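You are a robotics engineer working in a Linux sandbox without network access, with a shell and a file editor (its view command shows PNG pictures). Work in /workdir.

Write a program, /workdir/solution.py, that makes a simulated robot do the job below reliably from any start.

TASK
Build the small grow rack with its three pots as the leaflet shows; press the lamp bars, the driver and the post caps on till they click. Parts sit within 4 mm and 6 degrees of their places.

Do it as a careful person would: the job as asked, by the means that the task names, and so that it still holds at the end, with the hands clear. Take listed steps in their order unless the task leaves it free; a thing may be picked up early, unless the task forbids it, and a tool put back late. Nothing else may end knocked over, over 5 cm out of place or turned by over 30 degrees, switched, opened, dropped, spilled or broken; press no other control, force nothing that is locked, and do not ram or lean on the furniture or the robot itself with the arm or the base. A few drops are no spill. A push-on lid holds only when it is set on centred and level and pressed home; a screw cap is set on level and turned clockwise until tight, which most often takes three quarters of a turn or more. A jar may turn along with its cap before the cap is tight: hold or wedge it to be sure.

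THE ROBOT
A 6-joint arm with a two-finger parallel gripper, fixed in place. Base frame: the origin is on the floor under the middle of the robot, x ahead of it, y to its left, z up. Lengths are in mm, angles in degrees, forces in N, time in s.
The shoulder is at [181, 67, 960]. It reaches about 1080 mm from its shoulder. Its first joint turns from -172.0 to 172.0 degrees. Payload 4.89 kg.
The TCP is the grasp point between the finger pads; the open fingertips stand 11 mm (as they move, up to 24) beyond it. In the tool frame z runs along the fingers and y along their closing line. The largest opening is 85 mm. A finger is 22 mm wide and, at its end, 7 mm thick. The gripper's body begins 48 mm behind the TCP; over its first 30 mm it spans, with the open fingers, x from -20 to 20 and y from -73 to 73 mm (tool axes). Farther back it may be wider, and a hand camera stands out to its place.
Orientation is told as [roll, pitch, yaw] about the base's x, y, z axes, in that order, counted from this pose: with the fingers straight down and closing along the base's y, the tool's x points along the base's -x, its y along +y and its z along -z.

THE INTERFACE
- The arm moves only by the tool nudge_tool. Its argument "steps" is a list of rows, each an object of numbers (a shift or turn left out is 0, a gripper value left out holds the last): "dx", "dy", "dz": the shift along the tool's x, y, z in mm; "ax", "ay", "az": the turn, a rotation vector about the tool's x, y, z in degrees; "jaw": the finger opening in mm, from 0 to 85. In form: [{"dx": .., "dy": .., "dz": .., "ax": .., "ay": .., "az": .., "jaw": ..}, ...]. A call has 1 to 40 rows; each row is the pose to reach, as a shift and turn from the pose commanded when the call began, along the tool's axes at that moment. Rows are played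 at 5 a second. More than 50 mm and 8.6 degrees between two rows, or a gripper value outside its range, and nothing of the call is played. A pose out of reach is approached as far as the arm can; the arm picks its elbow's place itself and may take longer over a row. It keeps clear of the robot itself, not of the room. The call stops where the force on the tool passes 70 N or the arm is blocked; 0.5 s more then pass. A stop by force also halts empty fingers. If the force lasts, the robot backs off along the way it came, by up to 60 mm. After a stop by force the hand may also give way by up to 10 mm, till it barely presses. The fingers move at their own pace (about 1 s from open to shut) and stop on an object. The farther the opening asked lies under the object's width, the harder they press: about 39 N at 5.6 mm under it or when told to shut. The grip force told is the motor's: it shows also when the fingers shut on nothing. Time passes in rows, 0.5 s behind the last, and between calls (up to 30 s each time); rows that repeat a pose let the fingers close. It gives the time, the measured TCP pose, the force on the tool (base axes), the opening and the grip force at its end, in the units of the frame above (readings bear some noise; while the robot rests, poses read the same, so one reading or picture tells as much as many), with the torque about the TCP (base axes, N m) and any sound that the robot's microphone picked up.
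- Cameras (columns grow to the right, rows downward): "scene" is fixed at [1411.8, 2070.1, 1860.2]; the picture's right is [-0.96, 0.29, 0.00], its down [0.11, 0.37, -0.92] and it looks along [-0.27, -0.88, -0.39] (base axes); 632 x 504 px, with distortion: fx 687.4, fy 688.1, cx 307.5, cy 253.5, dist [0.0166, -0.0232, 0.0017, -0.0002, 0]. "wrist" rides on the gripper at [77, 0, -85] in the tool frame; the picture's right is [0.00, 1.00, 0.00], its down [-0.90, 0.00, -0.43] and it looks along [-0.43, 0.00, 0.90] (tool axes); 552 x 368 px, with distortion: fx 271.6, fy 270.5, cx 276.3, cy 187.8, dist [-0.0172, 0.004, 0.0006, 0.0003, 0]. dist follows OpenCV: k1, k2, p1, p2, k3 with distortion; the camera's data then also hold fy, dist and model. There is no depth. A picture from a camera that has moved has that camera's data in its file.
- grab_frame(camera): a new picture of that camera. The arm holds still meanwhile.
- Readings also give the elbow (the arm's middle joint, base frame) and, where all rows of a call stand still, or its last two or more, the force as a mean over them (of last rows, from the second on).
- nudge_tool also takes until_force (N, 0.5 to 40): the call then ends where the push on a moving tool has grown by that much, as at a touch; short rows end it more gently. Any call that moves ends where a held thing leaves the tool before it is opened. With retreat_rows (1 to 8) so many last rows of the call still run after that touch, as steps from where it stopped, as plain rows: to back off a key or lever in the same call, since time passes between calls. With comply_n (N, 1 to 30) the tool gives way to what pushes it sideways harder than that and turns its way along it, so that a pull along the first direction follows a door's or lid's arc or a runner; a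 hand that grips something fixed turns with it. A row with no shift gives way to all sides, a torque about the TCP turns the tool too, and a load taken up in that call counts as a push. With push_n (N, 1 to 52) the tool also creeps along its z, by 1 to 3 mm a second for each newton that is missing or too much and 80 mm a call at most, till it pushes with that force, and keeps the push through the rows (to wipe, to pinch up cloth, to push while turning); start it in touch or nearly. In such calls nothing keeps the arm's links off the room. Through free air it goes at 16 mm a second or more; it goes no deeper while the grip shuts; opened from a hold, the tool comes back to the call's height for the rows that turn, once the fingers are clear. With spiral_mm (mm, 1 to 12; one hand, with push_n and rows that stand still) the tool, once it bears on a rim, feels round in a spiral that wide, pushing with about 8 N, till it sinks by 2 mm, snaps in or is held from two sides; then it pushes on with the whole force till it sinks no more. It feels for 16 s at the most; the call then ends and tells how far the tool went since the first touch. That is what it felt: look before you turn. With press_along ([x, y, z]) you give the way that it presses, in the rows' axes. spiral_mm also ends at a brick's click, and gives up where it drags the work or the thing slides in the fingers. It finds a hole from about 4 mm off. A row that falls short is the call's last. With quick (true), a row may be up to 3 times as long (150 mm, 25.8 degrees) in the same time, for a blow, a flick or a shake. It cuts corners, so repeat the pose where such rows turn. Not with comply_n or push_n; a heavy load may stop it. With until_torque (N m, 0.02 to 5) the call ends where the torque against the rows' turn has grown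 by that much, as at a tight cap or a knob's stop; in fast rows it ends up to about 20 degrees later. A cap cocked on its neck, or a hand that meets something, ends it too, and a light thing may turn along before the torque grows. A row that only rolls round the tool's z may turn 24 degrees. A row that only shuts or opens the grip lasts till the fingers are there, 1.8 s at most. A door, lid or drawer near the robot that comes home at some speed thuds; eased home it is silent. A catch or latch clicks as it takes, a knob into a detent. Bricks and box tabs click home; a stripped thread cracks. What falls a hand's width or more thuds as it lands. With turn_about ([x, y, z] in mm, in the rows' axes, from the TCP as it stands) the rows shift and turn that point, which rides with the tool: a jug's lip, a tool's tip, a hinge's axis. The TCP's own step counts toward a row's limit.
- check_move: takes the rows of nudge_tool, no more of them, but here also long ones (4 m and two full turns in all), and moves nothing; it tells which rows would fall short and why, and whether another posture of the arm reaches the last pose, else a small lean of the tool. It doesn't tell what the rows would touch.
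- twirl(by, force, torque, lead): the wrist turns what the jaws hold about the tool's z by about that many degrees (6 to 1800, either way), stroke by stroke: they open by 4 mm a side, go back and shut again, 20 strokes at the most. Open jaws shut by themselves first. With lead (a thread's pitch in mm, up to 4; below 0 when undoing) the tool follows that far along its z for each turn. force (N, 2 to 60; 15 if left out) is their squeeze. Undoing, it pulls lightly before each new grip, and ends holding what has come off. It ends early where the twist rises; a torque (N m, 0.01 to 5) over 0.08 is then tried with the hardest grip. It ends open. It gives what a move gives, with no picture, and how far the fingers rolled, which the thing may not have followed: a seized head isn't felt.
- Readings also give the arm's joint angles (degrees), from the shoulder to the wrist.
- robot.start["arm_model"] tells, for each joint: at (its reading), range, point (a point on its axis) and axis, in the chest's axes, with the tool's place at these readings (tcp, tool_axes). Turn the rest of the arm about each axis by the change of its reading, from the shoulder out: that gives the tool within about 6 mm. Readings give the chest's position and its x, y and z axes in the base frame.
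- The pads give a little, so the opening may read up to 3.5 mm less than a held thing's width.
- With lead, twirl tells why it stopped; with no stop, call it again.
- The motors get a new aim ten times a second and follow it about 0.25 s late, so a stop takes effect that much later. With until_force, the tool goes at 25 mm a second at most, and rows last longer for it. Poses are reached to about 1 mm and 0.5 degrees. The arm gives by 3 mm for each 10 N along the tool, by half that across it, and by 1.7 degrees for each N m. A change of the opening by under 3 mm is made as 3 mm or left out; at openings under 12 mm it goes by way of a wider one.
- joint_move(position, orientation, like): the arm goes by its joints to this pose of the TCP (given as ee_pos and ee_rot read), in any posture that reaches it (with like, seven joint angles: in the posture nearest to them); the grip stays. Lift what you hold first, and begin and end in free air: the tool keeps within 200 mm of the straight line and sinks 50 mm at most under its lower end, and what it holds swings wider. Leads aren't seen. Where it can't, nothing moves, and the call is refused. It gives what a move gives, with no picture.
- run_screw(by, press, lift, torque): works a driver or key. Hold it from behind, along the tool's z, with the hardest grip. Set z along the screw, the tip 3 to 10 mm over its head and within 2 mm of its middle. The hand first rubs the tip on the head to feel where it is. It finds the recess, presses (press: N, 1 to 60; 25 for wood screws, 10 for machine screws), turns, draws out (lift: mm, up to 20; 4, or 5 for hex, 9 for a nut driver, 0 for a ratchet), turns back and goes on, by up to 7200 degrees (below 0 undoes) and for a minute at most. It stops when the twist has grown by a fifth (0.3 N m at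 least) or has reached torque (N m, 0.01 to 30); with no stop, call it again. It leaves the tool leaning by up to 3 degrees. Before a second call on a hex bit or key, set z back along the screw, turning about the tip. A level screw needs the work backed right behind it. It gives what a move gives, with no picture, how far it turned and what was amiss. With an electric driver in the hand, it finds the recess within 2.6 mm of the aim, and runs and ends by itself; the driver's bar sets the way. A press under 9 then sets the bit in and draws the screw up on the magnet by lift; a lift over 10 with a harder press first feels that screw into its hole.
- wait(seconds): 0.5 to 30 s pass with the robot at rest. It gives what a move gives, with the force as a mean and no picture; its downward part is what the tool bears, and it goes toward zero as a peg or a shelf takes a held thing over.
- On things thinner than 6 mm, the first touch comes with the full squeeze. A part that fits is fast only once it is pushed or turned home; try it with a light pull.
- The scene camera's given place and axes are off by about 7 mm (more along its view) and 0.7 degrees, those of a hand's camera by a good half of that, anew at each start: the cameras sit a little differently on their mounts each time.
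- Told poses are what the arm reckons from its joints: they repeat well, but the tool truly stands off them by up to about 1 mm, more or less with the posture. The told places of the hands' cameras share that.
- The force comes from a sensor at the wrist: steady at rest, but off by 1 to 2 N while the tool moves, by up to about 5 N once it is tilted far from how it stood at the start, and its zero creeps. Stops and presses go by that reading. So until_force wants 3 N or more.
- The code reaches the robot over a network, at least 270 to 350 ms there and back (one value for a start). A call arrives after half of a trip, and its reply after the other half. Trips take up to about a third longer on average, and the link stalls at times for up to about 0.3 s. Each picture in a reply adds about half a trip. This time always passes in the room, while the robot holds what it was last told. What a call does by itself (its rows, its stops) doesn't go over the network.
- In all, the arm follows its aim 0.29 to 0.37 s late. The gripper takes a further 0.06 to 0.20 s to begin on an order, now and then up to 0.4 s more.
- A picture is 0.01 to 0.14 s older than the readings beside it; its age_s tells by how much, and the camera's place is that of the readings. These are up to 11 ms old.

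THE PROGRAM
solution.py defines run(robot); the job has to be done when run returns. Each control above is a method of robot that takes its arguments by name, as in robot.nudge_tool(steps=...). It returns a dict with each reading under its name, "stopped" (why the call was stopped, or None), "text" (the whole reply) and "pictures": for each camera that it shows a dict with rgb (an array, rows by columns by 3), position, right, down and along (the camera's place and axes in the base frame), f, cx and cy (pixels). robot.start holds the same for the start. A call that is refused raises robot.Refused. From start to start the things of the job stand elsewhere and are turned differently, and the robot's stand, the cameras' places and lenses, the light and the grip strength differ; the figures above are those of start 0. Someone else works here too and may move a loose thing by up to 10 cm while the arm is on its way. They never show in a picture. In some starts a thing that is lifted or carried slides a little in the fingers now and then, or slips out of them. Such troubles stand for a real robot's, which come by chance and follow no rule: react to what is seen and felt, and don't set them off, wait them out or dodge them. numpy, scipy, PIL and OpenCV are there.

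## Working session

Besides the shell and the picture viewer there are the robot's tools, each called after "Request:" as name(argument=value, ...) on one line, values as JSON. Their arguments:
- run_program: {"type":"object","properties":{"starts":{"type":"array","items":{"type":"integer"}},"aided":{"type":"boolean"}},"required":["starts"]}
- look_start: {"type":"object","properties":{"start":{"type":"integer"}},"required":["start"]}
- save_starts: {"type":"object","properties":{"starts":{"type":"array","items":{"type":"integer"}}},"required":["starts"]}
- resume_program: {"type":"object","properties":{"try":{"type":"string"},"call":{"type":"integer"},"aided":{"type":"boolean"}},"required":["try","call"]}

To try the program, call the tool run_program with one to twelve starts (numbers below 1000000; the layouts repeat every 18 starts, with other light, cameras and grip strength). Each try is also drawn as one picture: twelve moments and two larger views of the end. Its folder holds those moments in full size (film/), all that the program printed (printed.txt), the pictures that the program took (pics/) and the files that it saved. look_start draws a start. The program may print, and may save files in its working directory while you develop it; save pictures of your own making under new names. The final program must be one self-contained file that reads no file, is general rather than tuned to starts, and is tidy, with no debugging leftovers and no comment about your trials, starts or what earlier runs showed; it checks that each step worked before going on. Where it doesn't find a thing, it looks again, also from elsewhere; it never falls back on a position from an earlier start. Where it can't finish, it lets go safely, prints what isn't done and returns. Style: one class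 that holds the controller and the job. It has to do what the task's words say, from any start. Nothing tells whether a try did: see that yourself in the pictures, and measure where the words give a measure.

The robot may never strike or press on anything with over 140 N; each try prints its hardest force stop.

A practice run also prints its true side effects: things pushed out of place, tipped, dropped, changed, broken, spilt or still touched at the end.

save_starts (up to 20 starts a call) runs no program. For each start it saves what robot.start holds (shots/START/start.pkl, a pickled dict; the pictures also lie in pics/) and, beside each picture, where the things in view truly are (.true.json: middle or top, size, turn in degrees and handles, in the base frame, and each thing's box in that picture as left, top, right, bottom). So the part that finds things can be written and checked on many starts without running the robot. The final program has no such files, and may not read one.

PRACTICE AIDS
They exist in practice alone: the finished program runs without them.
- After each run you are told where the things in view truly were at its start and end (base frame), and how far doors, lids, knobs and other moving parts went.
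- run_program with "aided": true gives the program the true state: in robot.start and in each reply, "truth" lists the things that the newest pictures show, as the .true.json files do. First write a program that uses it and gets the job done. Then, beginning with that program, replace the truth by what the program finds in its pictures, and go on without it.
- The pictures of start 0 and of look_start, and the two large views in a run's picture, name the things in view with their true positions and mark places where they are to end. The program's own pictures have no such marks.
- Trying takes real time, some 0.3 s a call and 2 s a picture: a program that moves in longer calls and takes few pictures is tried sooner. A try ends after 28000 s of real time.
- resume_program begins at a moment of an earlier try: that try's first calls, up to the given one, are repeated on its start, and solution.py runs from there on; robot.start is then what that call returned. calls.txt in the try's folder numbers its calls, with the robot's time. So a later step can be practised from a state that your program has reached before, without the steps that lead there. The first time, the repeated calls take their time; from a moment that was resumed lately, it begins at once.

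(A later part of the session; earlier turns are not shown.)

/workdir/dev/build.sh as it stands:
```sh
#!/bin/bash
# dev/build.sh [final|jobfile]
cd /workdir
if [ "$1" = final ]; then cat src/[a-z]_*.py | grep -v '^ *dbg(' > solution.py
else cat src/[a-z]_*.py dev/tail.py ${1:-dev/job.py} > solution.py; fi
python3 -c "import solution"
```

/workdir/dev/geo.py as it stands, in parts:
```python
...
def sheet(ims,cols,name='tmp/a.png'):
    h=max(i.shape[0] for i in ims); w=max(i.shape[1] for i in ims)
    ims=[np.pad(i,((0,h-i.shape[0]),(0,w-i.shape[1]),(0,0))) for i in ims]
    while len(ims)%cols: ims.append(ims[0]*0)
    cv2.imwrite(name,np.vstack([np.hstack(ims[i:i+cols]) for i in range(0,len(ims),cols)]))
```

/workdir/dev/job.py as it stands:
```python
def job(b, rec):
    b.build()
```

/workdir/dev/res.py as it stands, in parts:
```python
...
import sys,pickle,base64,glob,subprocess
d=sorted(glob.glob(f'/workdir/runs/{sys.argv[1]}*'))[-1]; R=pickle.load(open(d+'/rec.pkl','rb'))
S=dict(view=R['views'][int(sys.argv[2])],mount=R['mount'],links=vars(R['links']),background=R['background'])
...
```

Request:
resume_program(try="052_start118", call=491)

```text
start 118: the program ran to its end; ended at 1515 s after 96 calls; force stops 0; side effects: none; picture: runs/056_start118/film.png
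truly, at the start (base frame, mm): drip tray middle [447.0, -611.0, 758.0], turned 0.0 degrees; kale pot middle [587.0, -537.0, 780.0], turned -138.0 degrees; shiso pot middle [460.0, -410.0, 780.0], turned -135.0 degrees; radish pot middle [524.0, -452.0, 780.0], turned -150.0 degrees; chrome post middle [817.0, -60.0, 835.0], turned -135.0 degrees; tapered collar middle [457.0, -304.0, 758.0], turned -144.0 degrees; chrome post middle [863.0, -106.0, 835.0], turned -135.0 degrees; tapered collar middle [525.0, -366.0, 758.0], turned -135.0 degrees; chrome post middle [909.0, -152.0, 835.0], turned -135.0 degrees; tapered collar middle [361.0, -429.0, 758.0], turned 158.0 degrees; chrome post middle [955.0, -198.0, 835.0], turned -135.0 degrees; tapered collar middle [587.0, -412.0, 758.0], turned -47.0 degrees; lamp frame middle [1029.0, -1.0, 760.0], turned -153.0 degrees; lamp bar middle [665.0, -212.0, 763.0], turned -135.0 degrees; lamp bar middle [725.0, -71.0, 760.0], turned 52.0 degrees; clip-on driver middle [665.0, -515.0, 762.0], turned -41.0 degrees
truly, at the end (base frame, mm): drip tray middle [757.0, -304.0, 782.0], turned 45.0 degrees; kale pot middle [808.0, -252.0, 808.0], turned -135.0 degrees; shiso pot middle [757.0, -303.0, 808.0], turned 136.0 degrees; radish pot middle [705.0, -356.0, 808.0], turned 135.0 degrees; chrome post middle [808.0, -165.0, 841.0], turned -135.0 degrees; chrome post middle [617.0, -356.0, 841.0], turned -135.0 degrees; chrome post middle [896.0, -253.0, 841.0], turned -135.0 degrees; tapered collar middle [809.0, -165.0, 901.0], turned 162.0 degrees; lamp frame middle [758.0, -305.0, 906.0], turned -135.0 degrees; lamp bar middle [783.0, -330.0, 920.0], turned -135.0 degrees; lamp bar middle [732.0, -279.0, 920.0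], turned -135.0 degrees; clip-on driver middle [665.0, -516.0, 762.0], turned -41.0 degrees; post cap middle [559.0, -325.0, 756.0], turned -135.0 degrees; post cap middle [829.0, -129.0, 756.0], turned -1.0 degrees; post cap middle [516.0, -283.0, 756.0], turned -135.0 degrees; post cap middle [685.0, -41.0, 752.0], turned -43.0 degrees
bar in True
```

```bash
cd /workdir && grep -E '^(INSPECT|PLAN|PUT|TROUBLE|PRESS|=====)' runs/056_start118/log.txt | cut -c1-220
```

```text
===== bar [-0.6 -35.3 164.0|0.0 0.0 -0.0]
INSPECT bar [-0.7 -34.2 180.2|180.0 -0.0 180.0]
PLAN 5.18 [-0.0 -0.0 -16.9|0.0 0.0 180.0] [-0.7 -34.2 180.2|180.0 -0.0 180.0] [205.4 -100.0 21.6|-138.0 0.0 90.0] 36 26
PUT bar [205.4 -100.0 21.6|-138.0 0.0 90.0] [205.9 -99.1 18.7|-138.0 -0.2 90.1]
INSPECT bar [193.4 -98.9 15.9|179.8 -0.2 90.3]
PLAN 4.69 [-0.0 -0.0 -16.9|0.0 0.0 180.0] [193.4 -98.9 15.9|179.8 -0.2 90.3] [205.4 -100.0 21.6|-138.0 0.0 90.0] 36 26
PUT bar [205.4 -100.0 21.6|-138.0 0.0 90.0] [205.2 -99.8 19.1|-138.0 0.0 90.1]
INSPECT bar [219.6 -99.8 9.5|-88.9 -0.0 90.9]
PLAN 5.95 [-0.0 -26.6 8.0|90.0 0.0 180.0] [219.6 -99.8 9.5|-88.9 -0.0 90.9] [235.1 -100.0 9.4|-40.0 0.0 90.0] 32 22
PUT bar [235.1 -100.0 9.4|-40.0 0.0 90.0] [235.4 -99.5 9.7|-39.8 0.3 89.9]
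INSPECT bar [237.2 -99.5 0.4|-0.0 -0.0 88.4]
PLAN 1.59 [-0.0 0.0 31.4|180.0 0.0 180.0] [237.2 -99.5 0.4|-0.0 -0.0 88.4] [-0.6 -35.3 164.0|-0.0 -0.0 180.0] 36 36
PRESS bar [-0.2 -0.4 0.9|-0.2 0.0 0.0] True
```

```bash
cd /workdir && dev/build.sh final && awk 'length>120{print FILENAME": "FNR}' solution.py; grep -n -i -E 'dbg|start [0-9]|trial|truth|open\(' solution.py; wc solution.py; python3 -m pyflakes solution.py 2>&1 | head; cp solution.py final_057.py; cp -r src tmp/src_057; sed -n '/def orient/,/def review_grip/p;/def let_go/,/the job/p' solution.py
```

```text
 1756 12075 97264 solution.py
python3.13: No module named pyflakes
    def orient(self, views, shape, pose):
        """Of the like-looking ways that a part may lie, the one that its outline, height and patterns agree with."""
        def likelihood(option):
            fitted, met = option
            upset = 0 if fitted[2, 2] > -0.7 or shape.area else 1 if shape is SHAPES["post"] else 0.04
            return met - self.afloat(shape, fitted) + 0.15 * self.pattern_match(views, shape, fitted) - upset

        options = [self.refine(views, shape, pose)]
        options += [self.refine(views, shape, self.rolled(shape, options[0][0], roll)) for roll in shape.rolls]
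        return max(options, key=likelihood)[0]

    def pattern_match(self, views, shape, pose):
        """How well the faces that should be plain or patterned are so, from -1 to 1. Glare may hide a pattern."""
        total, weights = 0.0, 0.5
        for view in views:
            for side in shape.faces:
                points = apply(pose, side.points)
                facing = np.cos(np.radians(angle(pose[:3, :3] @ side.normal, view.pose[:3, 3] - points.mean((0, 1)))))
                pixels = self.project(view, points)
                seen = self.sample(view.free, pixels).min(0) > 0.9
                dull = seen & (self.sample(view.raw.min(2), pixels).mean(0) < 240)
                if facing > 0.35 and (seen if side.dots else dull).mean() > 0.4:
                    rgb = self.sample(view.rgb, pixels)[:, seen if side.dots else dull]
                    values = rgb.max(2) + 1
                    if side.dots:
                        contrast = np.ptp(np.percentile(((rgb[..., 0] - rgb[..., 2]) / values).max(0), (20, 90)))
                    else:
                        contrast = np.percentile(np.ptp(values, axis=0) / values.max(0), 65)
                    if dull.mean() > 0.4 or contrast > side.contrast:
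                        total += facing * side.sign * np.clip(1.5 * (contrast / side.contrast - 1), -1, 1)
                        weights += facing
        return total / weights

    def review_grip(self, bumped=False):
    def let_go(self, opening):
        """Opens the fingers and draws them back; from a part on its edge they go level, which tips it over."""
        part, self.held = self.held, None
        part.pose = self.tool @ part.grip
        back = -part.plan.grip.hover * self.aim[:3, 2]
        if self.topples(part.pose):
            self.set_jaw(part.width + 3)
            self.move(shift(*1.4 * back[:2], 2) @ self.aim, step=4)
            back = back[2] * Z
        else:
            self.set_jaw(opening)
        self.move(shift(*back) @ self.aim, step=8)

    # ---------------------------------------------------------------- the job
```

Request:
run_program(starts=[130,131,132,133,134,135,136,137,138,139,140,141])

```text
start 130: the program ran to its end; ended at 1457 s after 597 calls; force stops 0; side effects: none; picture: runs/057_start130/film.png
truly, at the start (base frame, mm): drip tray middle [464.0, -673.0, 758.0], turned 105.0 degrees; kale pot middle [587.0, -608.0, 780.0], turned -138.0 degrees; shiso pot middle [436.0, -470.0, 780.0], turned 40.0 degrees; radish pot middle [538.0, -547.0, 780.0], turned 106.0 degrees; chrome post middle [817.0, -131.0, 835.0], turned -135.0 degrees; tapered collar middle [482.0, -395.0, 758.0], turned -135.0 degrees; chrome post middle [863.0, -177.0, 835.0], turned -135.0 degrees; tapered collar middle [538.0, -433.0, 758.0], turned 55.0 degrees; chrome post middle [909.0, -223.0, 835.0], turned -135.0 degrees; tapered collar middle [567.0, -479.0, 758.0], turned -135.0 degrees; chrome post middle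 [955.0, -269.0, 835.0], turned -135.0 degrees; tapered collar middle [610.0, -522.0, 758.0], turned -135.0 degrees; lamp frame middle [1022.0, -22.0, 760.0], turned 134.0 degrees; lamp bar middle [665.0, -283.0, 763.0], turned -135.0 degrees; lamp bar middle [626.0, -244.0, 763.0], turned -135.0 degrees; clip-on driver middle [658.0, -573.0, 762.0], turned -45.0 degrees
truly, at the end (base frame, mm): drip tray middle [756.0, -374.0, 782.0], turned -135.0 degrees; kale pot middle [808.0, -321.0, 808.0], turned -135.0 degrees; shiso pot middle [756.0, -374.0, 808.0], turned 135.0 degrees; radish pot middle [704.0, -425.0, 808.0], turned -135.0 degrees; chrome post middle [808.0, -235.0, 841.0], turned -135.0 degrees; tapered collar middle [809.0, -235.0, 901.0], turned -136.0 degrees; chrome post middle [618.0, -426.0, 841.0], turned -141.0 degrees; chrome post middle [896.0, -323.0, 841.0], turned -135.0 degrees; tapered collar middle [617.0, -426.0, 901.0], turned -118.0 degrees; chrome post middle [705.0, -514.0, 841.0], turned -135.0 degrees; lamp frame middle [757.0, -375.0, 906.0], turned 45.0 degrees; lamp bar middle [782.0, -400.0, 920.0], turned 45.0 degrees; lamp bar middle [731.0, -349.0, 920.0], turned 45.0 degrees; clip-on driver middle [757.0, -375.0, 926.0], turned -135.0 degrees; post cap middle [618.0, -426.0, 926.0], turned -104.0 degrees; post cap middle [809.0, -235.0, 926.0], turned 150.0 degrees
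Trying again: the cap isn't where it was seen.
Trying again: the cap won't go into its place.
The rack is built.

start 131: the program ran to its end; ended at 1703 s after 722 calls; force stops 0; side effects: none; picture: runs/057_start131/film.png
truly, at the start (base frame, mm): drip tray middle [340.0, -549.0, 756.0], turned -21.0 degrees; kale pot middle [532.0, -487.0, 780.0], turned 178.0 degrees; shiso pot middle [389.0, -339.0, 780.0], turned -135.0 degrees; radish pot middle [452.0, -403.0, 780.0], turned -132.0 degrees; chrome post middle [746.0, 10.0, 835.0], turned -135.0 degrees; tapered collar middle [411.0, -253.0, 758.0], turned -135.0 degrees; chrome post middle [792.0, -36.0, 835.0], turned -135.0 degrees; tapered collar middle [454.0, -296.0, 758.0], turned -135.0 degrees; chrome post middle [838.0, -81.0, 835.0], turned -135.0 degrees; tapered collar middle [496.0, -338.0, 758.0], turned -135.0 degrees; chrome post middle [884.0, -127.0, 835.0], turned -135.0 degrees; tapered collar middle [524.0, -376.0, 758.0], turned -70.0 degrees; lamp frame middle [908.0, 97.0, 760.0], turned 47.0 degrees; lamp bar middle [594.0, -142.0, 763.0], turned -135.0 degrees; lamp bar middle [444.0, -114.0, 750.0], turned 46.0 degrees; clip-on driver middle [587.0, -431.0, 762.0], turned -45.0 degrees
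truly, at the end (base frame, mm): drip tray middle [687.0, -234.0, 782.0], turned 45.0 degrees; kale pot middle [737.0, -183.0, 808.0], turned 135.0 degrees; shiso pot middle [687.0, -234.0, 808.0], turned 135.0 degrees; radish pot middle [635.0, -286.0, 808.0], turned 135.0 degrees; chrome post middle [738.0, -94.0, 841.0], turned -135.0 degrees; tapered collar middle [738.0, -94.0, 901.0], turned -136.0 degrees; chrome post middle [547.0, -285.0, 841.0], turned -135.0 degrees; chrome post middle [825.0, -182.0, 841.0], turned -135.0 degrees; tapered collar middle [547.0, -285.0, 901.0], turned -119.0 degrees; chrome post middle [634.0, -373.0, 841.0], turned -135.0 degrees; lamp frame middle [686.0, -234.0, 906.0], turned 45.0 degrees; lamp bar middle [711.0, -259.0, 920.0], turned -135.0 degrees; lamp bar middle [661.0, -208.0, 920.0], turned -135.0 degrees; clip-on driver middle [686.0, -234.0, 926.0], turned -135.0 degrees; post cap middle [825.0, -182.0, 926.0], turned -139.0 degrees; post cap middle [546.0, -285.0, 926.0], turned -141.0 degrees
Trying again: the cap has slipped out.
Trying again: no cap is to be seen.
Trying again: no cap is to be seen.
Trying again: no cap is to be seen.
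Trying again: no cap is to be seen.
Trying again: no cap is to be seen.
Stopped: no cap is to be seen. Not done: cap 4.

start 132: the program ran to its end; ended at 1322 s after 546 calls; force stops 0; side effects: none; picture: runs/057_start132/film.png
truly, at the start (base frame, mm): drip tray middle [263.0, -628.0, 758.0], turned -47.0 degrees; kale pot middle [376.0, -600.0, 780.0], turned -151.0 degrees; shiso pot middle [248.0, -397.0, 780.0], turned -65.0 degrees; radish pot middle [327.0, -472.0, 780.0], turned -41.0 degrees; chrome post middle [640.0, -95.0, 835.0], turned -135.0 degrees; tapered collar middle [311.0, -325.0, 758.0], turned -27.0 degrees; chrome post middle [686.0, -141.0, 835.0], turned -135.0 degrees; tapered collar middle [187.0, -433.0, 758.0], turned -152.0 degrees; chrome post middle [732.0, -187.0, 835.0], turned -135.0 degrees; tapered collar middle [357.0, -531.0, 758.0], turned 29.0 degrees; chrome post middle [778.0, -233.0, 835.0], turned -135.0 degrees; tapered collar middle [286.0, -518.0, 758.0], turned -135.0 degrees; lamp frame middle [816.0, 23.0, 760.0], turned -74.0 degrees; lamp bar middle [488.0, -247.0, 763.0], turned -135.0 degrees; lamp bar middle [454.0, -116.0, 750.0], turned -136.0 degrees; clip-on driver middle [481.0, -537.0, 762.0], turned -45.0 degrees
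truly, at the end (base frame, mm): drip tray middle [580.0, -340.0, 782.0], turned 45.0 degrees; kale pot middle [632.0, -287.0, 808.0], turned -135.0 degrees; shiso pot middle [579.0, -340.0, 808.0], turned 45.0 degrees; radish pot middle [528.0, -391.0, 808.0], turned 45.0 degrees; chrome post middle [632.0, -200.0, 841.0], turned -135.0 degrees; tapered collar middle [440.0, -391.0, 901.0], turned -28.0 degrees; chrome post middle [440.0, -391.0, 841.0], turned -135.0 degrees; tapered collar middle [632.0, -201.0, 901.0], turned -150.0 degrees; chrome post middle [719.0, -288.0, 841.0], turned -135.0 degrees; chrome post middle [528.0, -479.0, 841.0], turned -135.0 degrees; lamp frame middle [580.0, -340.0, 906.0], turned 45.0 degrees; lamp bar middle [605.0, -365.0, 920.0], turned 45.0 degrees; lamp bar middle [554.0, -314.0, 920.0], turned 45.0 degrees; clip-on driver middle [580.0, -340.0, 926.0], turned -135.0 degrees; post cap middle [440.0, -391.0, 926.0], turned -25.0 degrees; post cap middle [719.0, -288.0, 926.0], turned -167.0 degrees
The rack is built.

start 133: the program ran to its end; ended at 1313 s after 534 calls; force stops 0; side effects: none; picture: runs/057_start133/film.png
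truly, at the start (base frame, mm): drip tray middle [373.0, -700.0, 757.0], turned 52.0 degrees; kale pot middle [544.0, -610.0, 780.0], turned -129.0 degrees; shiso pot middle [389.0, -481.0, 780.0], turned -135.0 degrees; radish pot middle [453.0, -544.0, 780.0], turned -132.0 degrees; chrome post middle [746.0, -131.0, 835.0], turned -135.0 degrees; tapered collar middle [286.0, -559.0, 758.0], turned 37.0 degrees; chrome post middle [792.0, -177.0, 835.0], turned -135.0 degrees; tapered collar middle [348.0, -574.0, 758.0], turned -171.0 degrees; chrome post middle [838.0, -223.0, 835.0], turned -135.0 degrees; tapered collar middle [496.0, -479.0, 758.0], turned -135.0 degrees; chrome post middle [884.0, -269.0, 835.0], turned -135.0 degrees; tapered collar middle [524.0, -518.0, 758.0], turned 81.0 degrees; lamp frame middle [929.0, -30.0, 760.0], turned 151.0 degrees; lamp bar middle [594.0, -283.0, 763.0], turned -135.0 degrees; lamp bar middle [555.0, -244.0, 763.0], turned -135.0 degrees; clip-on driver middle [587.0, -573.0, 762.0], turned -45.0 degrees
truly, at the end (base frame, mm): drip tray middle [684.0, -375.0, 782.0], turned -135.0 degrees; kale pot middle [736.0, -323.0, 808.0], turned -45.0 degrees; shiso pot middle [684.0, -375.0, 808.0], turned 135.0 degrees; radish pot middle [633.0, -427.0, 808.0], turned 134.0 degrees; chrome post middle [738.0, -236.0, 841.0], turned -135.0 degrees; tapered collar middle [738.0, -236.0, 901.0], turned 34.0 degrees; chrome post middle [547.0, -427.0, 841.0], turned -135.0 degrees; chrome post middle [825.0, -323.0, 841.0], turned -135.0 degrees; tapered collar middle [547.0, -426.0, 901.0], turned -118.0 degrees; chrome post middle [634.0, -514.0, 841.0], turned -135.0 degrees; lamp frame middle [686.0, -375.0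, 906.0], turned -135.0 degrees; lamp bar middle [712.0, -400.0, 920.0], turned -135.0 degrees; lamp bar middle [661.0, -349.0, 920.0], turned -135.0 degrees; clip-on driver middle [686.0, -375.0, 926.0], turned -135.0 degrees; post cap middle [738.0, -236.0, 926.0], turned -139.0 degrees; post cap middle [825.0, -323.0, 926.0], turned -165.0 degrees
The rack is built.

start 134: the program ran to its end; ended at 1350 s after 555 calls; force stops 0; side effects: none; picture: runs/057_start134/film.png
truly, at the start (base frame, mm): drip tray middle [363.0, -626.0, 756.0], turned -44.0 degrees; kale pot middle [534.0, -559.0, 780.0], turned 118.0 degrees; shiso pot middle [333.0, -363.0, 780.0], turned -82.0 degrees; radish pot middle [424.0, -436.0, 780.0], turned 33.0 degrees; chrome post middle [746.0, -60.0, 835.0], turned -135.0 degrees; tapered collar middle [412.0, -324.0, 758.0], turned -135.0 degrees; chrome post middle [792.0, -106.0, 835.0], turned -135.0 degrees; tapered collar middle [454.0, -366.0, 758.0], turned -135.0 degrees; chrome post middle [838.0, -152.0, 835.0], turned -135.0 degrees; tapered collar middle [496.0, -409.0, 758.0], turned -135.0 degrees; chrome post middle [884.0, -198.0, 835.0], turned -135.0 degrees; tapered collar middle [539.0, -451.0, 758.0], turned -135.0 degrees; lamp frame middle [889.0, -33.0, 760.0], turned 141.0 degrees; lamp bar middle [594.0, -212.0, 763.0], turned -135.0 degrees; lamp bar middle [555.0, -173.0, 763.0], turned -135.0 degrees; clip-on driver middle [591.0, -485.0, 762.0], turned -155.0 degrees
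truly, at the end (base frame, mm): drip tray middle [686.0, -304.0, 782.0], turned 45.0 degrees; kale pot middle [738.0, -252.0, 808.0], turned 135.0 degrees; shiso pot middle [685.0, -304.0, 808.0], turned -134.0 degrees; radish pot middle [634.0, -356.0, 808.0], turned -45.0 degrees; chrome post middle [738.0, -165.0, 841.0], turned -136.0 degrees; tapered collar middle [738.0, -164.0, 901.0], turned -135.0 degrees; chrome post middle [547.0, -356.0, 841.0], turned -141.0 degrees; chrome post middle [825.0, -252.0, 841.0], turned -135.0 degrees; tapered collar middle [547.0, -356.0, 901.0], turned -121.0 degrees; chrome post middle [634.0, -444.0, 841.0], turned -135.0 degrees; lamp frame middle [686.0, -304.0, 906.0], turned -135.0 degrees; lamp bar middle [711.0, -329.0, 920.0], turned -135.0 degrees; lamp bar middle [660.0, -278.0, 920.0], turned 45.0 degrees; clip-on driver middle [686.0, -304.0, 926.0], turned -135.0 degrees; post cap middle [634.0, -444.0, 926.0], turned -139.0 degrees; post cap middle [738.0, -165.0, 926.0], turned -164.0 degrees
Trying again: the radish pot has been moved.
The rack is built.

start 135: the program ran to its end; ended at 1297 s after 526 calls; force stops 0; side effects: none; picture: runs/057_start135/film.png
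truly, at the start (base frame, mm): drip tray middle [476.0, -610.0, 758.0], turned -21.0 degrees; kale pot middle [638.0, -581.0, 780.0], turned -63.0 degrees; shiso pot middle [461.0, -397.0, 780.0], turned 23.0 degrees; radish pot middle [557.0, -491.0, 780.0], turned -112.0 degrees; chrome post middle [852.0, -96.0, 835.0], turned -135.0 degrees; tapered collar middle [493.0, -323.0, 758.0], turned -120.0 degrees; chrome post middle [898.0, -142.0, 835.0], turned -135.0 degrees; tapered collar middle [525.0, -366.0, 758.0], turned 92.0 degrees; chrome post middle [944.0, -188.0, 835.0], turned -135.0 degrees; tapered collar middle [602.0, -444.0, 758.0], turned -135.0 degrees; chrome post middle [990.0, -234.0, 835.0], turned -135.0 degrees; tapered collar middle [645.0, -487.0, 758.0], turned -135.0 degrees; lamp frame middle [1010.0, 3.0, 760.0], turned 114.0 degrees; lamp bar middle [700.0, -248.0, 763.0], turned -135.0 degrees; lamp bar middle [630.0, -231.0, 763.0], turned 35.0 degrees; clip-on driver middle [693.0, -538.0, 762.0], turned -45.0 degrees
truly, at the end (base frame, mm): drip tray middle [793.0, -340.0, 782.0], turned 45.0 degrees; kale pot middle [845.0, -288.0, 808.0], turned -45.0 degrees; shiso pot middle [792.0, -340.0, 808.0], turned -45.0 degrees; radish pot middle [741.0, -391.0, 808.0], turned 135.0 degrees; chrome post middle [844.0, -200.0, 841.0], turned -135.0 degrees; tapered collar middle [844.0, -200.0, 902.0], turned -120.0 degrees; chrome post middle [653.0, -391.0, 841.0], turned -135.0 degrees; chrome post middle [931.0, -288.0, 841.0], turned -135.0 degrees; tapered collar middle [653.0, -391.0, 901.0], turned -169.0 degrees; chrome post middle [740.0, -479.0, 841.0], turned -165.0 degrees; lamp frame middle [792.0, -339.0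, 906.0], turned 45.0 degrees; lamp bar middle [817.0, -365.0, 920.0], turned 45.0 degrees; lamp bar middle [766.0, -314.0, 920.0], turned -135.0 degrees; clip-on driver middle [792.0, -339.0, 926.0], turned -135.0 degrees; post cap middle [740.0, -479.0, 926.0], turned -105.0 degrees; post cap middle [931.0, -287.0, 926.0], turned 165.0 degrees
Trying again: the collar isn't where it was seen.
The rack is built.

start 136: the program ran to its end; ended at 1339 s after 529 calls; force stops 0; side effects: none; picture: runs/057_start136/film.png
truly, at the start (base frame, mm): drip tray middle [447.0, -611.0, 758.0], turned 0.0 degrees; kale pot middle [587.0, -537.0, 780.0], turned -138.0 degrees; shiso pot middle [460.0, -410.0, 780.0], turned -135.0 degrees; radish pot middle [524.0, -452.0, 780.0], turned -150.0 degrees; chrome post middle [817.0, -60.0, 835.0], turned -135.0 degrees; tapered collar middle [457.0, -304.0, 758.0], turned -144.0 degrees; chrome post middle [863.0, -106.0, 835.0], turned -135.0 degrees; tapered collar middle [525.0, -366.0, 758.0], turned -135.0 degrees; chrome post middle [909.0, -152.0, 835.0], turned -135.0 degrees; tapered collar middle [361.0, -429.0, 758.0], turned 158.0 degrees; chrome post middle [955.0, -198.0, 835.0], turned -135.0 degrees; tapered collar middle [587.0, -412.0, 758.0], turned -47.0 degrees; lamp frame middle [1029.0, -1.0, 760.0], turned -153.0 degrees; lamp bar middle [665.0, -212.0, 763.0], turned -135.0 degrees; lamp bar middle [725.0, -71.0, 760.0], turned 52.0 degrees; clip-on driver middle [665.0, -515.0, 762.0], turned -41.0 degrees
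truly, at the end (base frame, mm): drip tray middle [758.0, -305.0, 782.0], turned 45.0 degrees; kale pot middle [810.0, -253.0, 808.0], turned -135.0 degrees; shiso pot middle [757.0, -306.0, 808.0], turned -45.0 degrees; radish pot middle [706.0, -357.0, 808.0], turned -45.0 degrees; chrome post middle [809.0, -165.0, 841.0], turned -135.0 degrees; tapered collar middle [617.0, -356.0, 901.0], turned -144.0 degrees; chrome post middle [617.0, -356.0, 841.0], turned -135.0 degrees; chrome post middle [896.0, -252.0, 841.0], turned -144.0 degrees; tapered collar middle [808.0, -165.0, 901.0], turned 155.0 degrees; chrome post middle [705.0, -443.0, 841.0], turned -150.0 degrees; lamp frame middle [756.0, -304.0, 906.0], turned 45.0 degrees; lamp bar middle [782.0, -329.0, 920.0], turned 45.0 degrees; lamp bar middle [731.0, -278.0, 920.0], turned 45.0 degrees; clip-on driver middle [756.0, -304.0, 926.0], turned -135.0 degrees; post cap middle [705.0, -443.0, 926.0], turned -108.0 degrees; post cap middle [896.0, -252.0, 926.0], turned 86.0 degrees
Trying again: the collar isn't where it was seen.
The rack is built.

start 137: the program ran to its end; ended at 2136 s after 941 calls; force stops 0; side effects: none; picture: runs/057_start137/film.png
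truly, at the start (base frame, mm): drip tray middle [448.0, -652.0, 756.0], turned 111.0 degrees; kale pot middle [622.0, -573.0, 780.0], turned -138.0 degrees; shiso pot middle [495.0, -445.0, 780.0], turned -135.0 degrees; radish pot middle [546.0, -506.0, 780.0], turned -89.0 degrees; chrome post middle [852.0, -95.0, 835.0], turned -135.0 degrees; tapered collar middle [489.0, -349.0, 758.0], turned -77.0 degrees; chrome post middle [898.0, -141.0, 835.0], turned -135.0 degrees; tapered collar middle [582.0, -368.0, 758.0], turned 27.0 degrees; chrome post middle [944.0, -187.0, 835.0], turned -135.0 degrees; tapered collar middle [602.0, -444.0, 758.0], turned -135.0 degrees; chrome post middle [990.0, -233.0, 835.0], turned -135.0 degrees; tapered collar middle [645.0, -486.0, 758.0], turned -135.0 degrees; lamp frame middle [1059.0, -4.0, 760.0], turned -118.0 degrees; lamp bar middle [700.0, -247.0, 763.0], turned -135.0 degrees; lamp bar middle [634.0, -157.0, 748.0], turned 44.0 degrees; clip-on driver middle [693.0, -537.0, 762.0], turned -45.0 degrees
truly, at the end (base frame, mm): drip tray middle [790.0, -340.0, 782.0], turned -135.0 degrees; kale pot middle [842.0, -289.0, 808.0], turned -137.0 degrees; shiso pot middle [789.0, -340.0, 808.0], turned -45.0 degrees; radish pot middle [737.0, -390.0, 808.0], turned 45.0 degrees; chrome post middle [852.0, -96.0, 835.0], turned -135.0 degrees; tapered collar middle [489.0, -349.0, 758.0], turned -77.0 degrees; chrome post middle [919.0, -163.0, 850.0], turned -124.0 degrees; tapered collar middle [582.0, -368.0, 758.0], turned 27.0 degrees; chrome post middle [945.0, -190.0, 836.0], turned -134.0 degrees; tapered collar middle [602.0, -444.0, 758.0], turned -135.0 degrees; chrome post middle [740.0, -479.0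, 841.0], turned -165.0 degrees; tapered collar middle [645.0, -487.0, 758.0], turned -135.0 degrees; lamp frame middle [1059.0, -4.0, 760.0], turned -118.0 degrees; lamp bar middle [700.0, -248.0, 763.0], turned -135.0 degrees; lamp bar middle [634.0, -157.0, 748.0], turned 44.0 degrees; clip-on driver middle [693.0, -537.0, 762.0], turned -45.0 degrees
Trying again: stopped in row 10: the held thing left the tool.
Trying again: the post isn't where it was seen.
Trying again: the post won't go into its place.
Trying again: the post won't go into its place.
Trying again: the post won't go into its place.
Trying again: the post won't go into its place.
Trying again: the post won't go into its place.
Trying again: the fingers missed the post.
Stopped: the fingers missed the post. Not done: post 2, post 3, post 4, collar 1, collar 2, collar 3, collar 4, frame, bar 1, bar 2, driver, cap 1, cap 2, cap 3, cap 4.

start 138: the program ran to its end; ended at 1209 s after 509 calls; force stops 0; side effects: none; picture: runs/057_start138/film.png
truly, at the start (base frame, mm): drip tray middle [382.0, -403.0, 758.0], turned -45.0 degrees; kale pot middle [535.0, -421.0, 780.0], turned 88.0 degrees; shiso pot middle [358.0, -222.0, 780.0], turned -46.0 degrees; radish pot middle [453.0, -332.0, 780.0], turned -132.0 degrees; chrome post middle [746.0, 81.0, 835.0], turned -135.0 degrees; tapered collar middle [390.0, -168.0, 758.0], turned 124.0 degrees; chrome post middle [792.0, 35.0, 835.0], turned -135.0 degrees; tapered collar middle [454.0, -225.0, 758.0], turned -135.0 degrees; chrome post middle [838.0, -11.0, 835.0], turned -135.0 degrees; chrome post middle [884.0, -57.0, 835.0], turned -135.0 degrees; tapered collar middle [539.0, -322.0, 758.0], turned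 -64.0 degrees; lamp frame middle [906.0, 187.0, 760.0], turned 157.0 degrees; lamp bar middle [594.0, -71.0, 763.0], turned -135.0 degrees; lamp bar middle [555.0, -32.0, 763.0], turned -135.0 degrees; clip-on driver middle [587.0, -361.0, 762.0], turned -45.0 degrees; post cap middle [503.0, -192.0, 756.0], turned 147.0 degrees
truly, at the end (base frame, mm): drip tray middle [686.0, -164.0, 782.0], turned 45.0 degrees; kale pot middle [737.0, -113.0, 808.0], turned 44.0 degrees; shiso pot middle [685.0, -165.0, 808.0], turned 45.0 degrees; radish pot middle [634.0, -216.0, 808.0], turned -45.0 degrees; chrome post middle [738.0, -23.0, 841.0], turned -135.0 degrees; tapered collar middle [737.0, -23.0, 901.0], turned 122.0 degrees; chrome post middle [547.0, -214.0, 841.0], turned -134.0 degrees; chrome post middle [825.0, -111.0, 841.0], turned -135.0 degrees; tapered collar middle [547.0, -215.0, 901.0], turned -120.0 degrees; chrome post middle [634.0, -302.0, 841.0], turned -135.0 degrees; lamp frame middle [686.0, -162.0, 906.0], turned 45.0 degrees; lamp bar middle [711.0, -188.0, 920.0], turned 45.0 degrees; lamp bar middle [660.0, -137.0, 920.0], turned -135.0 degrees; clip-on driver middle [686.0, -162.0, 926.0], turned -135.0 degrees; post cap middle [634.0, -302.0, 926.0], turned -168.0 degrees; post cap middle [825.0, -111.0, 926.0], turned 127.0 degrees
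The rack is built.

start 139: the program ran to its end; ended at 1562 s after 648 calls; force stops 0; side effects: none; picture: runs/057_start139/film.png
truly, at the start (base frame, mm): drip tray middle [346.0, -580.0, 758.0], turned -45.0 degrees; kale pot middle [481.0, -573.0, 780.0], turned -138.0 degrees; shiso pot middle [354.0, -445.0, 780.0], turned -135.0 degrees; radish pot middle [417.0, -509.0, 780.0], turned -132.0 degrees; chrome post middle [711.0, -95.0, 835.0], turned -135.0 degrees; tapered collar middle [365.0, -342.0, 758.0], turned -124.0 degrees; chrome post middle [757.0, -141.0, 835.0], turned -135.0 degrees; tapered collar middle [465.0, -370.0, 758.0], turned -34.0 degrees; chrome post middle [803.0, -187.0, 835.0], turned -135.0 degrees; tapered collar middle [461.0, -444.0, 758.0], turned -135.0 degrees; chrome post middle [849.0, -233.0, 835.0], turned -135.0 degrees; tapered collar middle [503.0, -486.0, 758.0], turned -135.0 degrees; lamp frame middle [909.0, -52.0, 760.0], turned 148.0 degrees; lamp bar middle [559.0, -247.0, 763.0], turned -135.0 degrees; lamp bar middle [520.0, -209.0, 763.0], turned -135.0 degrees; clip-on driver middle [552.0, -537.0, 762.0], turned -45.0 degrees
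truly, at the end (base frame, mm): drip tray middle [651.0, -339.0, 782.0], turned 45.0 degrees; kale pot middle [702.0, -287.0, 808.0], turned -135.0 degrees; shiso pot middle [650.0, -338.0, 808.0], turned -45.0 degrees; radish pot middle [599.0, -391.0, 808.0], turned -45.0 degrees; chrome post middle [703.0, -200.0, 841.0], turned -135.0 degrees; tapered collar middle [702.0, -200.0, 901.0], turned -122.0 degrees; chrome post middle [511.0, -391.0, 841.0], turned -135.0 degrees; tapered collar middle [511.0, -391.0, 901.0], turned -47.0 degrees; chrome post middle [790.0, -288.0, 841.0], turned -135.0 degrees; chrome post middle [599.0, -479.0, 841.0], turned -135.0 degrees; lamp frame middle [650.0, -339.0, 906.0], turned 45.0 degrees; lamp bar middle [676.0, -365.0, 920.0], turned 45.0 degrees; lamp bar middle [625.0, -314.0, 920.0], turned 45.0 degrees; clip-on driver middle [650.0, -339.0, 926.0], turned -135.0 degrees; post cap middle [599.0, -479.0, 926.0], turned 113.0 degrees; post cap middle [775.0, -197.0, 756.0], turned -53.0 degrees
Trying again: the cap isn't where it was seen.
Trying again: the cap can't be taken.
Trying again: the cap can't be taken.
Trying again: the cap can't be taken.
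Trying again: the cap can't be taken.
Trying again: the cap can't be taken.
Trying again: the cap can't be taken.
Stopped: the fingers met something on their way to the cap. Not done: cap 4.

start 140: the program ran to its end; ended at 1506 s after 613 calls; force stops 0; side effects: none; picture: runs/057_start140/film.png
truly, at the start (base frame, mm): drip tray middle [372.0, -638.0, 757.0], turned -114.0 degrees; kale pot middle [516.0, -537.0, 780.0], turned -138.0 degrees; shiso pot middle [378.0, -436.0, 780.0], turned 112.0 degrees; radish pot middle [472.0, -474.0, 780.0], turned -26.0 degrees; chrome post middle [746.0, -60.0, 835.0], turned -135.0 degrees; tapered collar middle [299.0, -384.0, 758.0], turned -15.0 degrees; chrome post middle [792.0, -106.0, 835.0], turned -135.0 degrees; tapered collar middle [454.0, -366.0, 758.0], turned -135.0 degrees; chrome post middle [838.0, -152.0, 835.0], turned -135.0 degrees; tapered collar middle [495.0, -396.0, 758.0], turned 58.0 degrees; chrome post middle [884.0, -198.0, 835.0], turned -135.0 degrees; tapered collar middle [539.0, -451.0, 758.0], turned -135.0 degrees; lamp frame middle [928.0, 62.0, 760.0], turned 51.0 degrees; lamp bar middle [594.0, -212.0, 763.0], turned -135.0 degrees; lamp bar middle [572.0, -182.0, 763.0], turned -135.0 degrees; clip-on driver middle [587.0, -502.0, 762.0], turned -45.0 degrees
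truly, at the end (base frame, mm): drip tray middle [687.0, -304.0, 782.0], turned 45.0 degrees; kale pot middle [739.0, -251.0, 808.0], turned -135.0 degrees; shiso pot middle [687.0, -303.0, 808.0], turned 46.0 degrees; radish pot middle [635.0, -356.0, 808.0], turned -134.0 degrees; chrome post middle [738.0, -165.0, 841.0], turned -135.0 degrees; tapered collar middle [738.0, -164.0, 901.0], turned -14.0 degrees; chrome post middle [547.0, -356.0, 841.0], turned -135.0 degrees; chrome post middle [826.0, -252.0, 841.0], turned -135.0 degrees; tapered collar middle [547.0, -355.0, 901.0], turned 28.0 degrees; chrome post middle [634.0, -443.0, 841.0], turned -136.0 degrees; lamp frame middle [686.0, -304.0, 906.0], turned -135.0 degrees; lamp bar middle [711.0, -330.0, 920.0], turned -135.0 degrees; lamp bar middle [661.0, -279.0, 920.0], turned 45.0 degrees; clip-on driver middle [686.0, -304.0, 926.0], turned -135.0 degrees; post cap middle [634.0, -443.0, 926.0], turned 110.0 degrees; post cap middle [826.0, -252.0, 926.0], turned -165.0 degrees
The rack is built.

start 141: the program ran to its end; ended at 1320 s after 557 calls; force stops 0; side effects: none; picture: runs/057_start141/film.png
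truly, at the start (base frame, mm): drip tray middle [330.0, -660.0, 757.0], turned -98.0 degrees; kale pot middle [481.0, -573.0, 780.0], turned -138.0 degrees; shiso pot middle [313.0, -383.0, 780.0], turned 61.0 degrees; radish pot middle [417.0, -509.0, 780.0], turned -132.0 degrees; chrome post middle [711.0, -96.0, 835.0], turned -135.0 degrees; tapered collar middle [363.0, -299.0, 756.0], turned -34.0 degrees; chrome post middle [757.0, -142.0, 835.0], turned -135.0 degrees; tapered collar middle [414.0, -359.0, 758.0], turned 79.0 degrees; chrome post middle [803.0, -188.0, 835.0], turned -135.0 degrees; tapered collar middle [370.0, -434.0, 758.0], turned -9.0 degrees; chrome post middle [848.0, -234.0, 835.0], turned -135.0 degrees; lamp frame middle [882.0, -22.0, 760.0], turned 162.0 degrees; lamp bar middle [546.0, -252.0, 763.0], turned 51.0 degrees; lamp bar middle [520.0, -209.0, 763.0], turned -135.0 degrees; clip-on driver middle [483.0, -459.0, 762.0], turned -76.0 degrees; post cap middle [460.0, -383.0, 756.0], turned 66.0 degrees
truly, at the end (base frame, mm): drip tray middle [650.0, -339.0, 782.0], turned 45.0 degrees; kale pot middle [703.0, -287.0, 808.0], turned -135.0 degrees; shiso pot middle [651.0, -339.0, 808.0], turned -45.0 degrees; radish pot middle [599.0, -391.0, 808.0], turned 135.0 degrees; chrome post middle [702.0, -201.0, 841.0], turned -135.0 degrees; chrome post middle [511.0, -391.0, 841.0], turned -135.0 degrees; chrome post middle [790.0, -288.0, 841.0], turned -135.0 degrees; tapered collar middle [511.0, -391.0, 901.0], turned -8.0 degrees; chrome post middle [599.0, -479.0, 841.0], turned -135.0 degrees; tapered collar middle [703.0, -201.0, 901.0], turned 177.0 degrees; lamp frame middle [650.0, -340.0, 906.0], turned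 -135.0 degrees; lamp bar middle [676.0, -365.0, 920.0], turned -135.0 degrees; lamp bar middle [625.0, -314.0, 920.0], turned -135.0 degrees; clip-on driver middle [650.0, -340.0, 926.0], turned -135.0 degrees; post cap middle [598.0, -478.0, 926.0], turned 93.0 degrees; post cap middle [790.0, -288.0, 926.0], turned 43.0 degrees
Trying again: the kale pot isn't where it was seen.
The rack is built.
```

View /workdir/runs/057_start131/film.png

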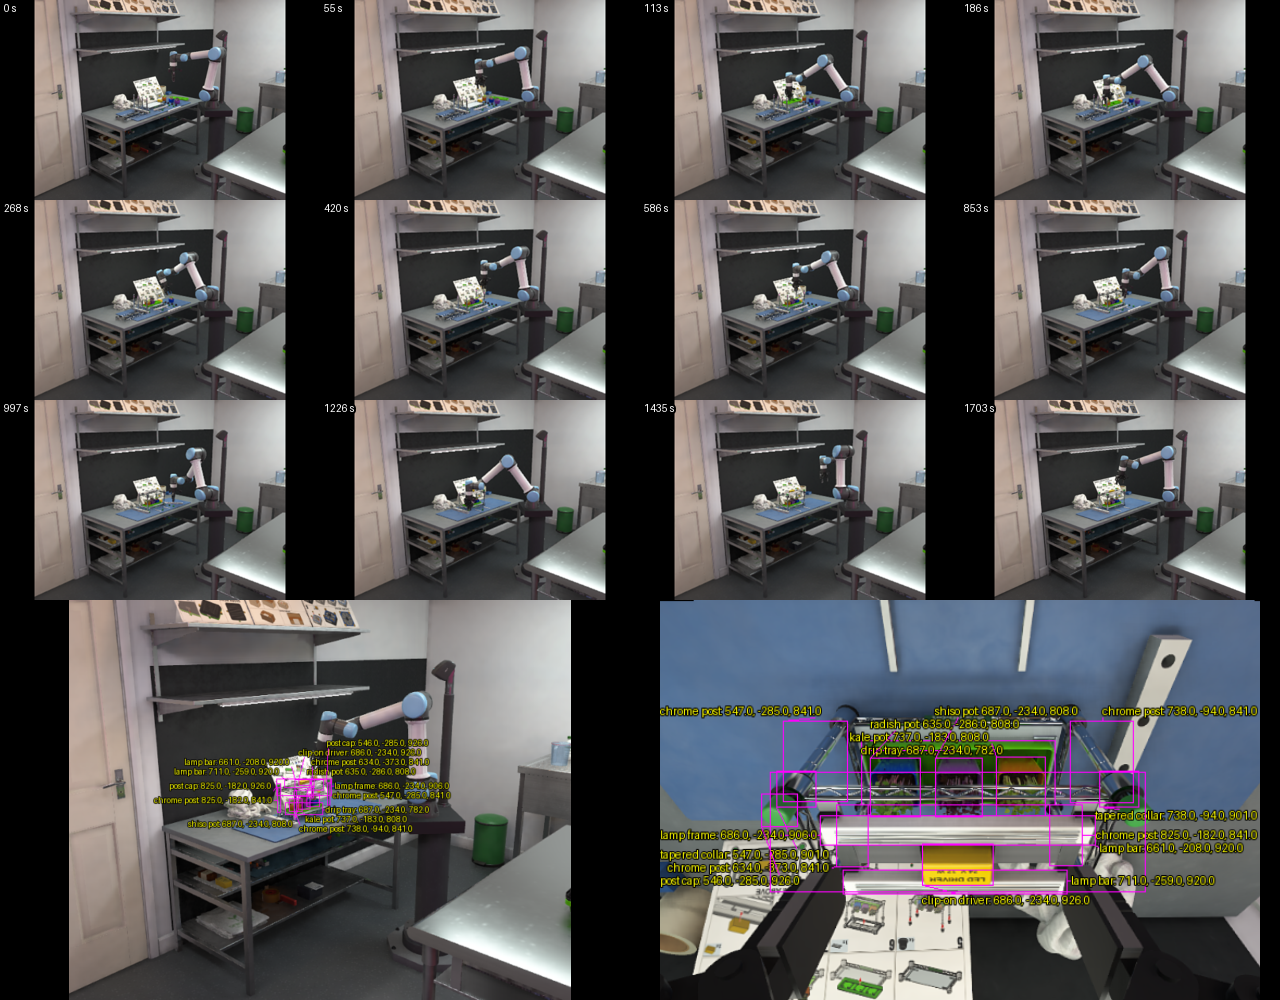

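```bash
cd /workdir; cat dev/replay.py; ls runs/057_start131 runs/057_start131/film; ls runs/057_start131/pics | tail -3; head -3 runs/057_start131/calls.txt
```

```text
exec(open('/workdir/dev/off.py').read())
def replay(run, z=None):
    """calibrates a builder from the pictures of a run without a log; -> builder, views by call number"""
    d=run_dir(run); st=pickle.load(open('/workdir/shots/0/start.pkl','rb'))
    b=RackBuilder(SimpleNamespace(start=st))
    calls=[l.split() for l in open(d+'/calls.txt')]
    grabs=[int(c[0]) for c in calls if c[3]=='grab_frame']
    fs=sorted(glob.glob(d+'/pics/*_wrist.json'),key=lambda f:int(f.split('/')[-1].split('_')[0]))[1:]
    def V(n):
        f=fs[grabs.index(n)]; p=json.load(open(f)); p['rgb']=cv2.imread(f[:-4]+'png')[:,:,::-1].copy()
        v=b.make_view(p,85); v.n=n; return v
    views=[V(n) for n in grabs[:3]]
    b.balance_colours(views); pose=b.spot_base(views)
    pose,met=b.fit(views, SHAPES["base"], pose, (15, 15, 15, 0.01, 0.01, 4), (14, 10, 6, 4, 3))
    b.world=inverse(pose)
    views=[V(n) for n in grabs[3:9]]
    b.fit_mount(views,10)
    if z is not None: b.world=shift(z=z-b.world[2,3])@b.world
    b.finger_margin=7
    for v in views: b.develop(v)
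    b.fit_mount(views,0.2)
    return b,V,grabs
runs/057_start131:
calls.txt
film
film.png
pics
printed.txt
solution.py

runs/057_start131/film:
00_0s.png
01_55s.png
02_113s.png
03_186s.png
04_268s.png
05_420s.png
06_586s.png
07_853s.png
08_997s.png
09_1226s.png
10_1435s.png
11_1703s.png
780_wrist.png
784_wrist.json
784_wrist.png
1 2.5 s nudge_tool
2 2.9 s grab_frame
3 5.0 s nudge_tool
```

```bash
cd /workdir && cat > dev/sheet.py <<'E'
import sys,glob,cv2,numpy as np
# dev/sheet.py RUN first count [cols] [scale]: pictures by grab index
d=sorted(glob.glob(f'/workdir/runs/{sys.argv[1]}*'))[-1]
calls=[l.split() for l in open(d+'/calls.txt')]
grabs=[int(c[0]) for c in calls if c[3]=='grab_frame']
fs=sorted(glob.glob(d+'/pics/*_wrist.json'),key=lambda f:int(f.split('/')[-1].split('_')[0]))[1:]
if ',' in sys.argv[2]: ns=[int(x) for x in sys.argv[2].split(',') if x]
else: ns=[g for g in grabs if g>=int(sys.argv[2])][:int(sys.argv[3])]
cols=int(sys.argv[4]) if len(sys.argv)>4 else 4; sc=float(sys.argv[5]) if len(sys.argv)>5 else .7
ims=[]
for n in ns:
    im=cv2.resize(cv2.imread(fs[grabs.index(n)][:-4]+'png'),None,fx=sc,fy=sc,interpolation=cv2.INTER_AREA if sc<1 else cv2.INTER_CUBIC)
    cv2.putText(im,str(n),(3,16),0,.6,(0,255,255),2); ims.append(im)
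while len(ims)%cols: ims.append(ims[0]*0)
cv2.imwrite('/workdir/tmp/sheet.png',np.vstack([np.hstack(ims[i:i+cols]) for i in range(0,len(ims),cols)]))
E
awk '$1>470 && $1<560 {printf "%s:%s%s ", $1, substr($4,1,1), ""}' runs/057_start131/calls.txt; python3 dev/sheet.py 057_start131 500 20 5 0.6
```

```text
471:n 472:n 473:g 474:n 475:n 476:n 477:g 478:n 479:g 480:n 481:n 482:n 483:n 484:n 485:n 486:n 487:g 488:n 489:g 490:n 491:g 492:n 493:n 494:n 495:g 496:n 497:n 498:n 499:g 500:n 501:g 502:n 503:n 504:n 505:n 506:n 507:n 508:n 509:n 510:g 511:n 512:g 513:n 514:g 515:n 516:n 517:g 518:n 519:n 520:n 521:g 522:n 523:n 524:n 525:n 526:n 527:n 528:n 529:n 530:g 531:n 532:g 533:n 534:g 535:n 536:g 537:n 538:g 539:n 540:g 541:n 542:g 543:n 544:g 545:n 546:g 547:n 548:g 549:n 550:g 551:n 552:g 553:n 554:g 555:n 556:g 557:n 558:g 559:n 
```

View /workdir/tmp/sheet.png

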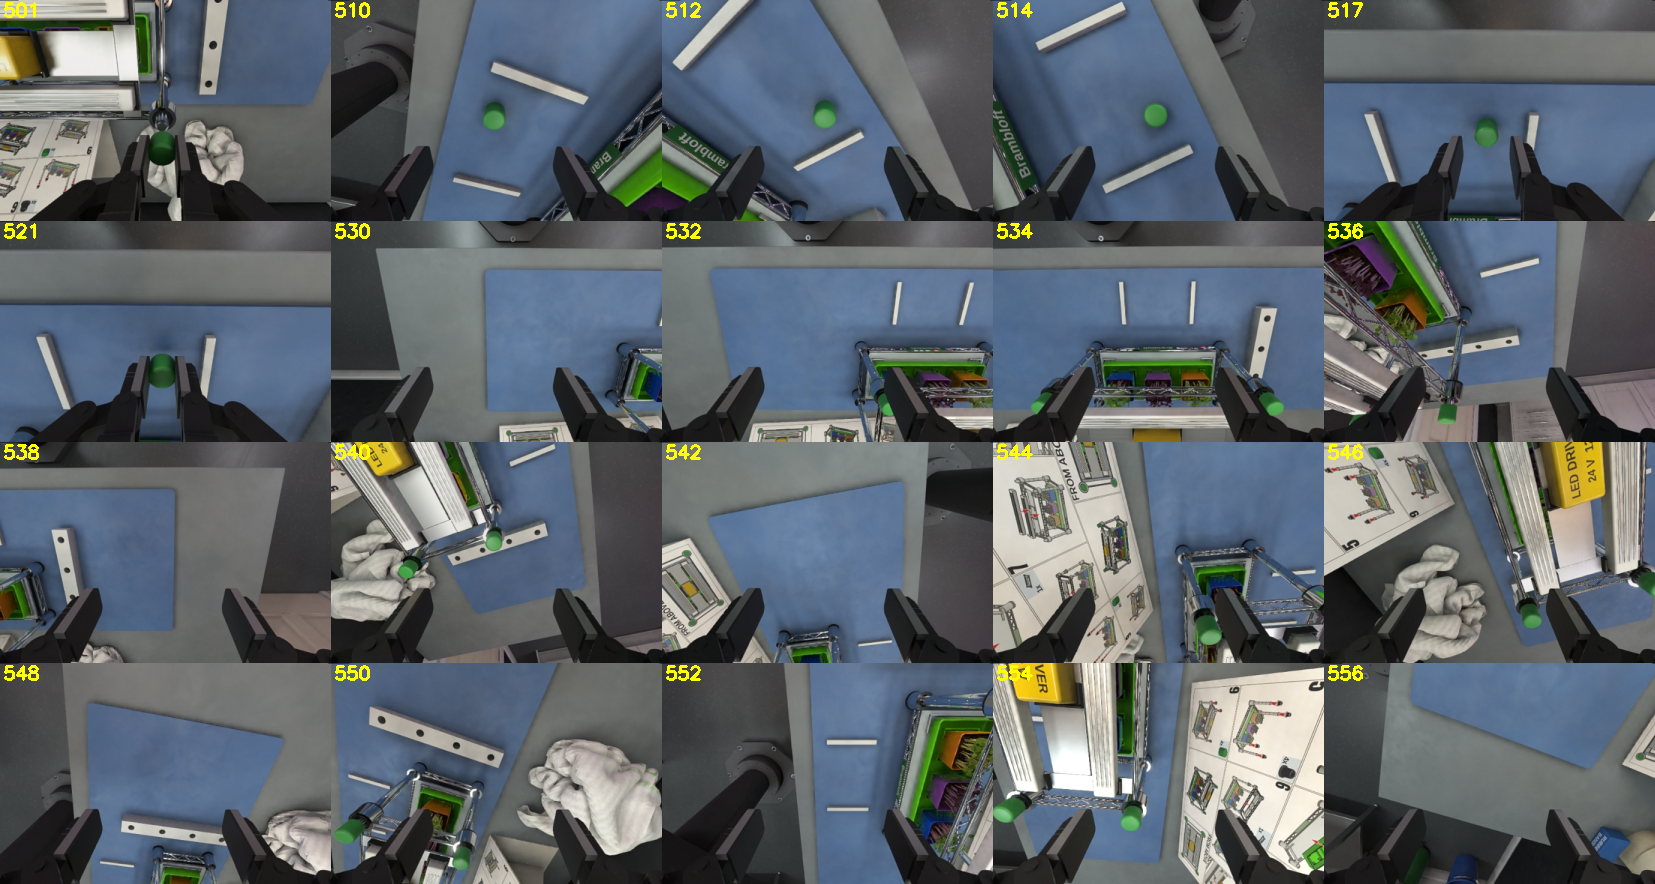

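```bash
cd /workdir && awk '$1>130 && $1<330 {printf "%s%s ", $1, substr($4,1,1)=="g"?"g":""}' runs/057_start137/calls.txt | tr ' ' '\n' | grep g | tr '\n' ' '; python3 dev/sheet.py 057_start137 150 30 6 0.5
```

```text
134g 138g 142g 146g 150g 157g 159g 161g 163g 165g 168g 172g 174g 179g 184g 189g 194g 199g 204g 212g 214g 216g 218g 220g 223g 227g 229g 234g 241g 243g 245g 247g 249g 252g 256g 258g 263g 271g 273g 275g 277g 279g 281g 283g 285g 287g 289g 293g 295g 297g 299g 301g 303g 305g 307g 309g 311g 313g 315g 317g 319g 321g 323g 325g 327g 
```

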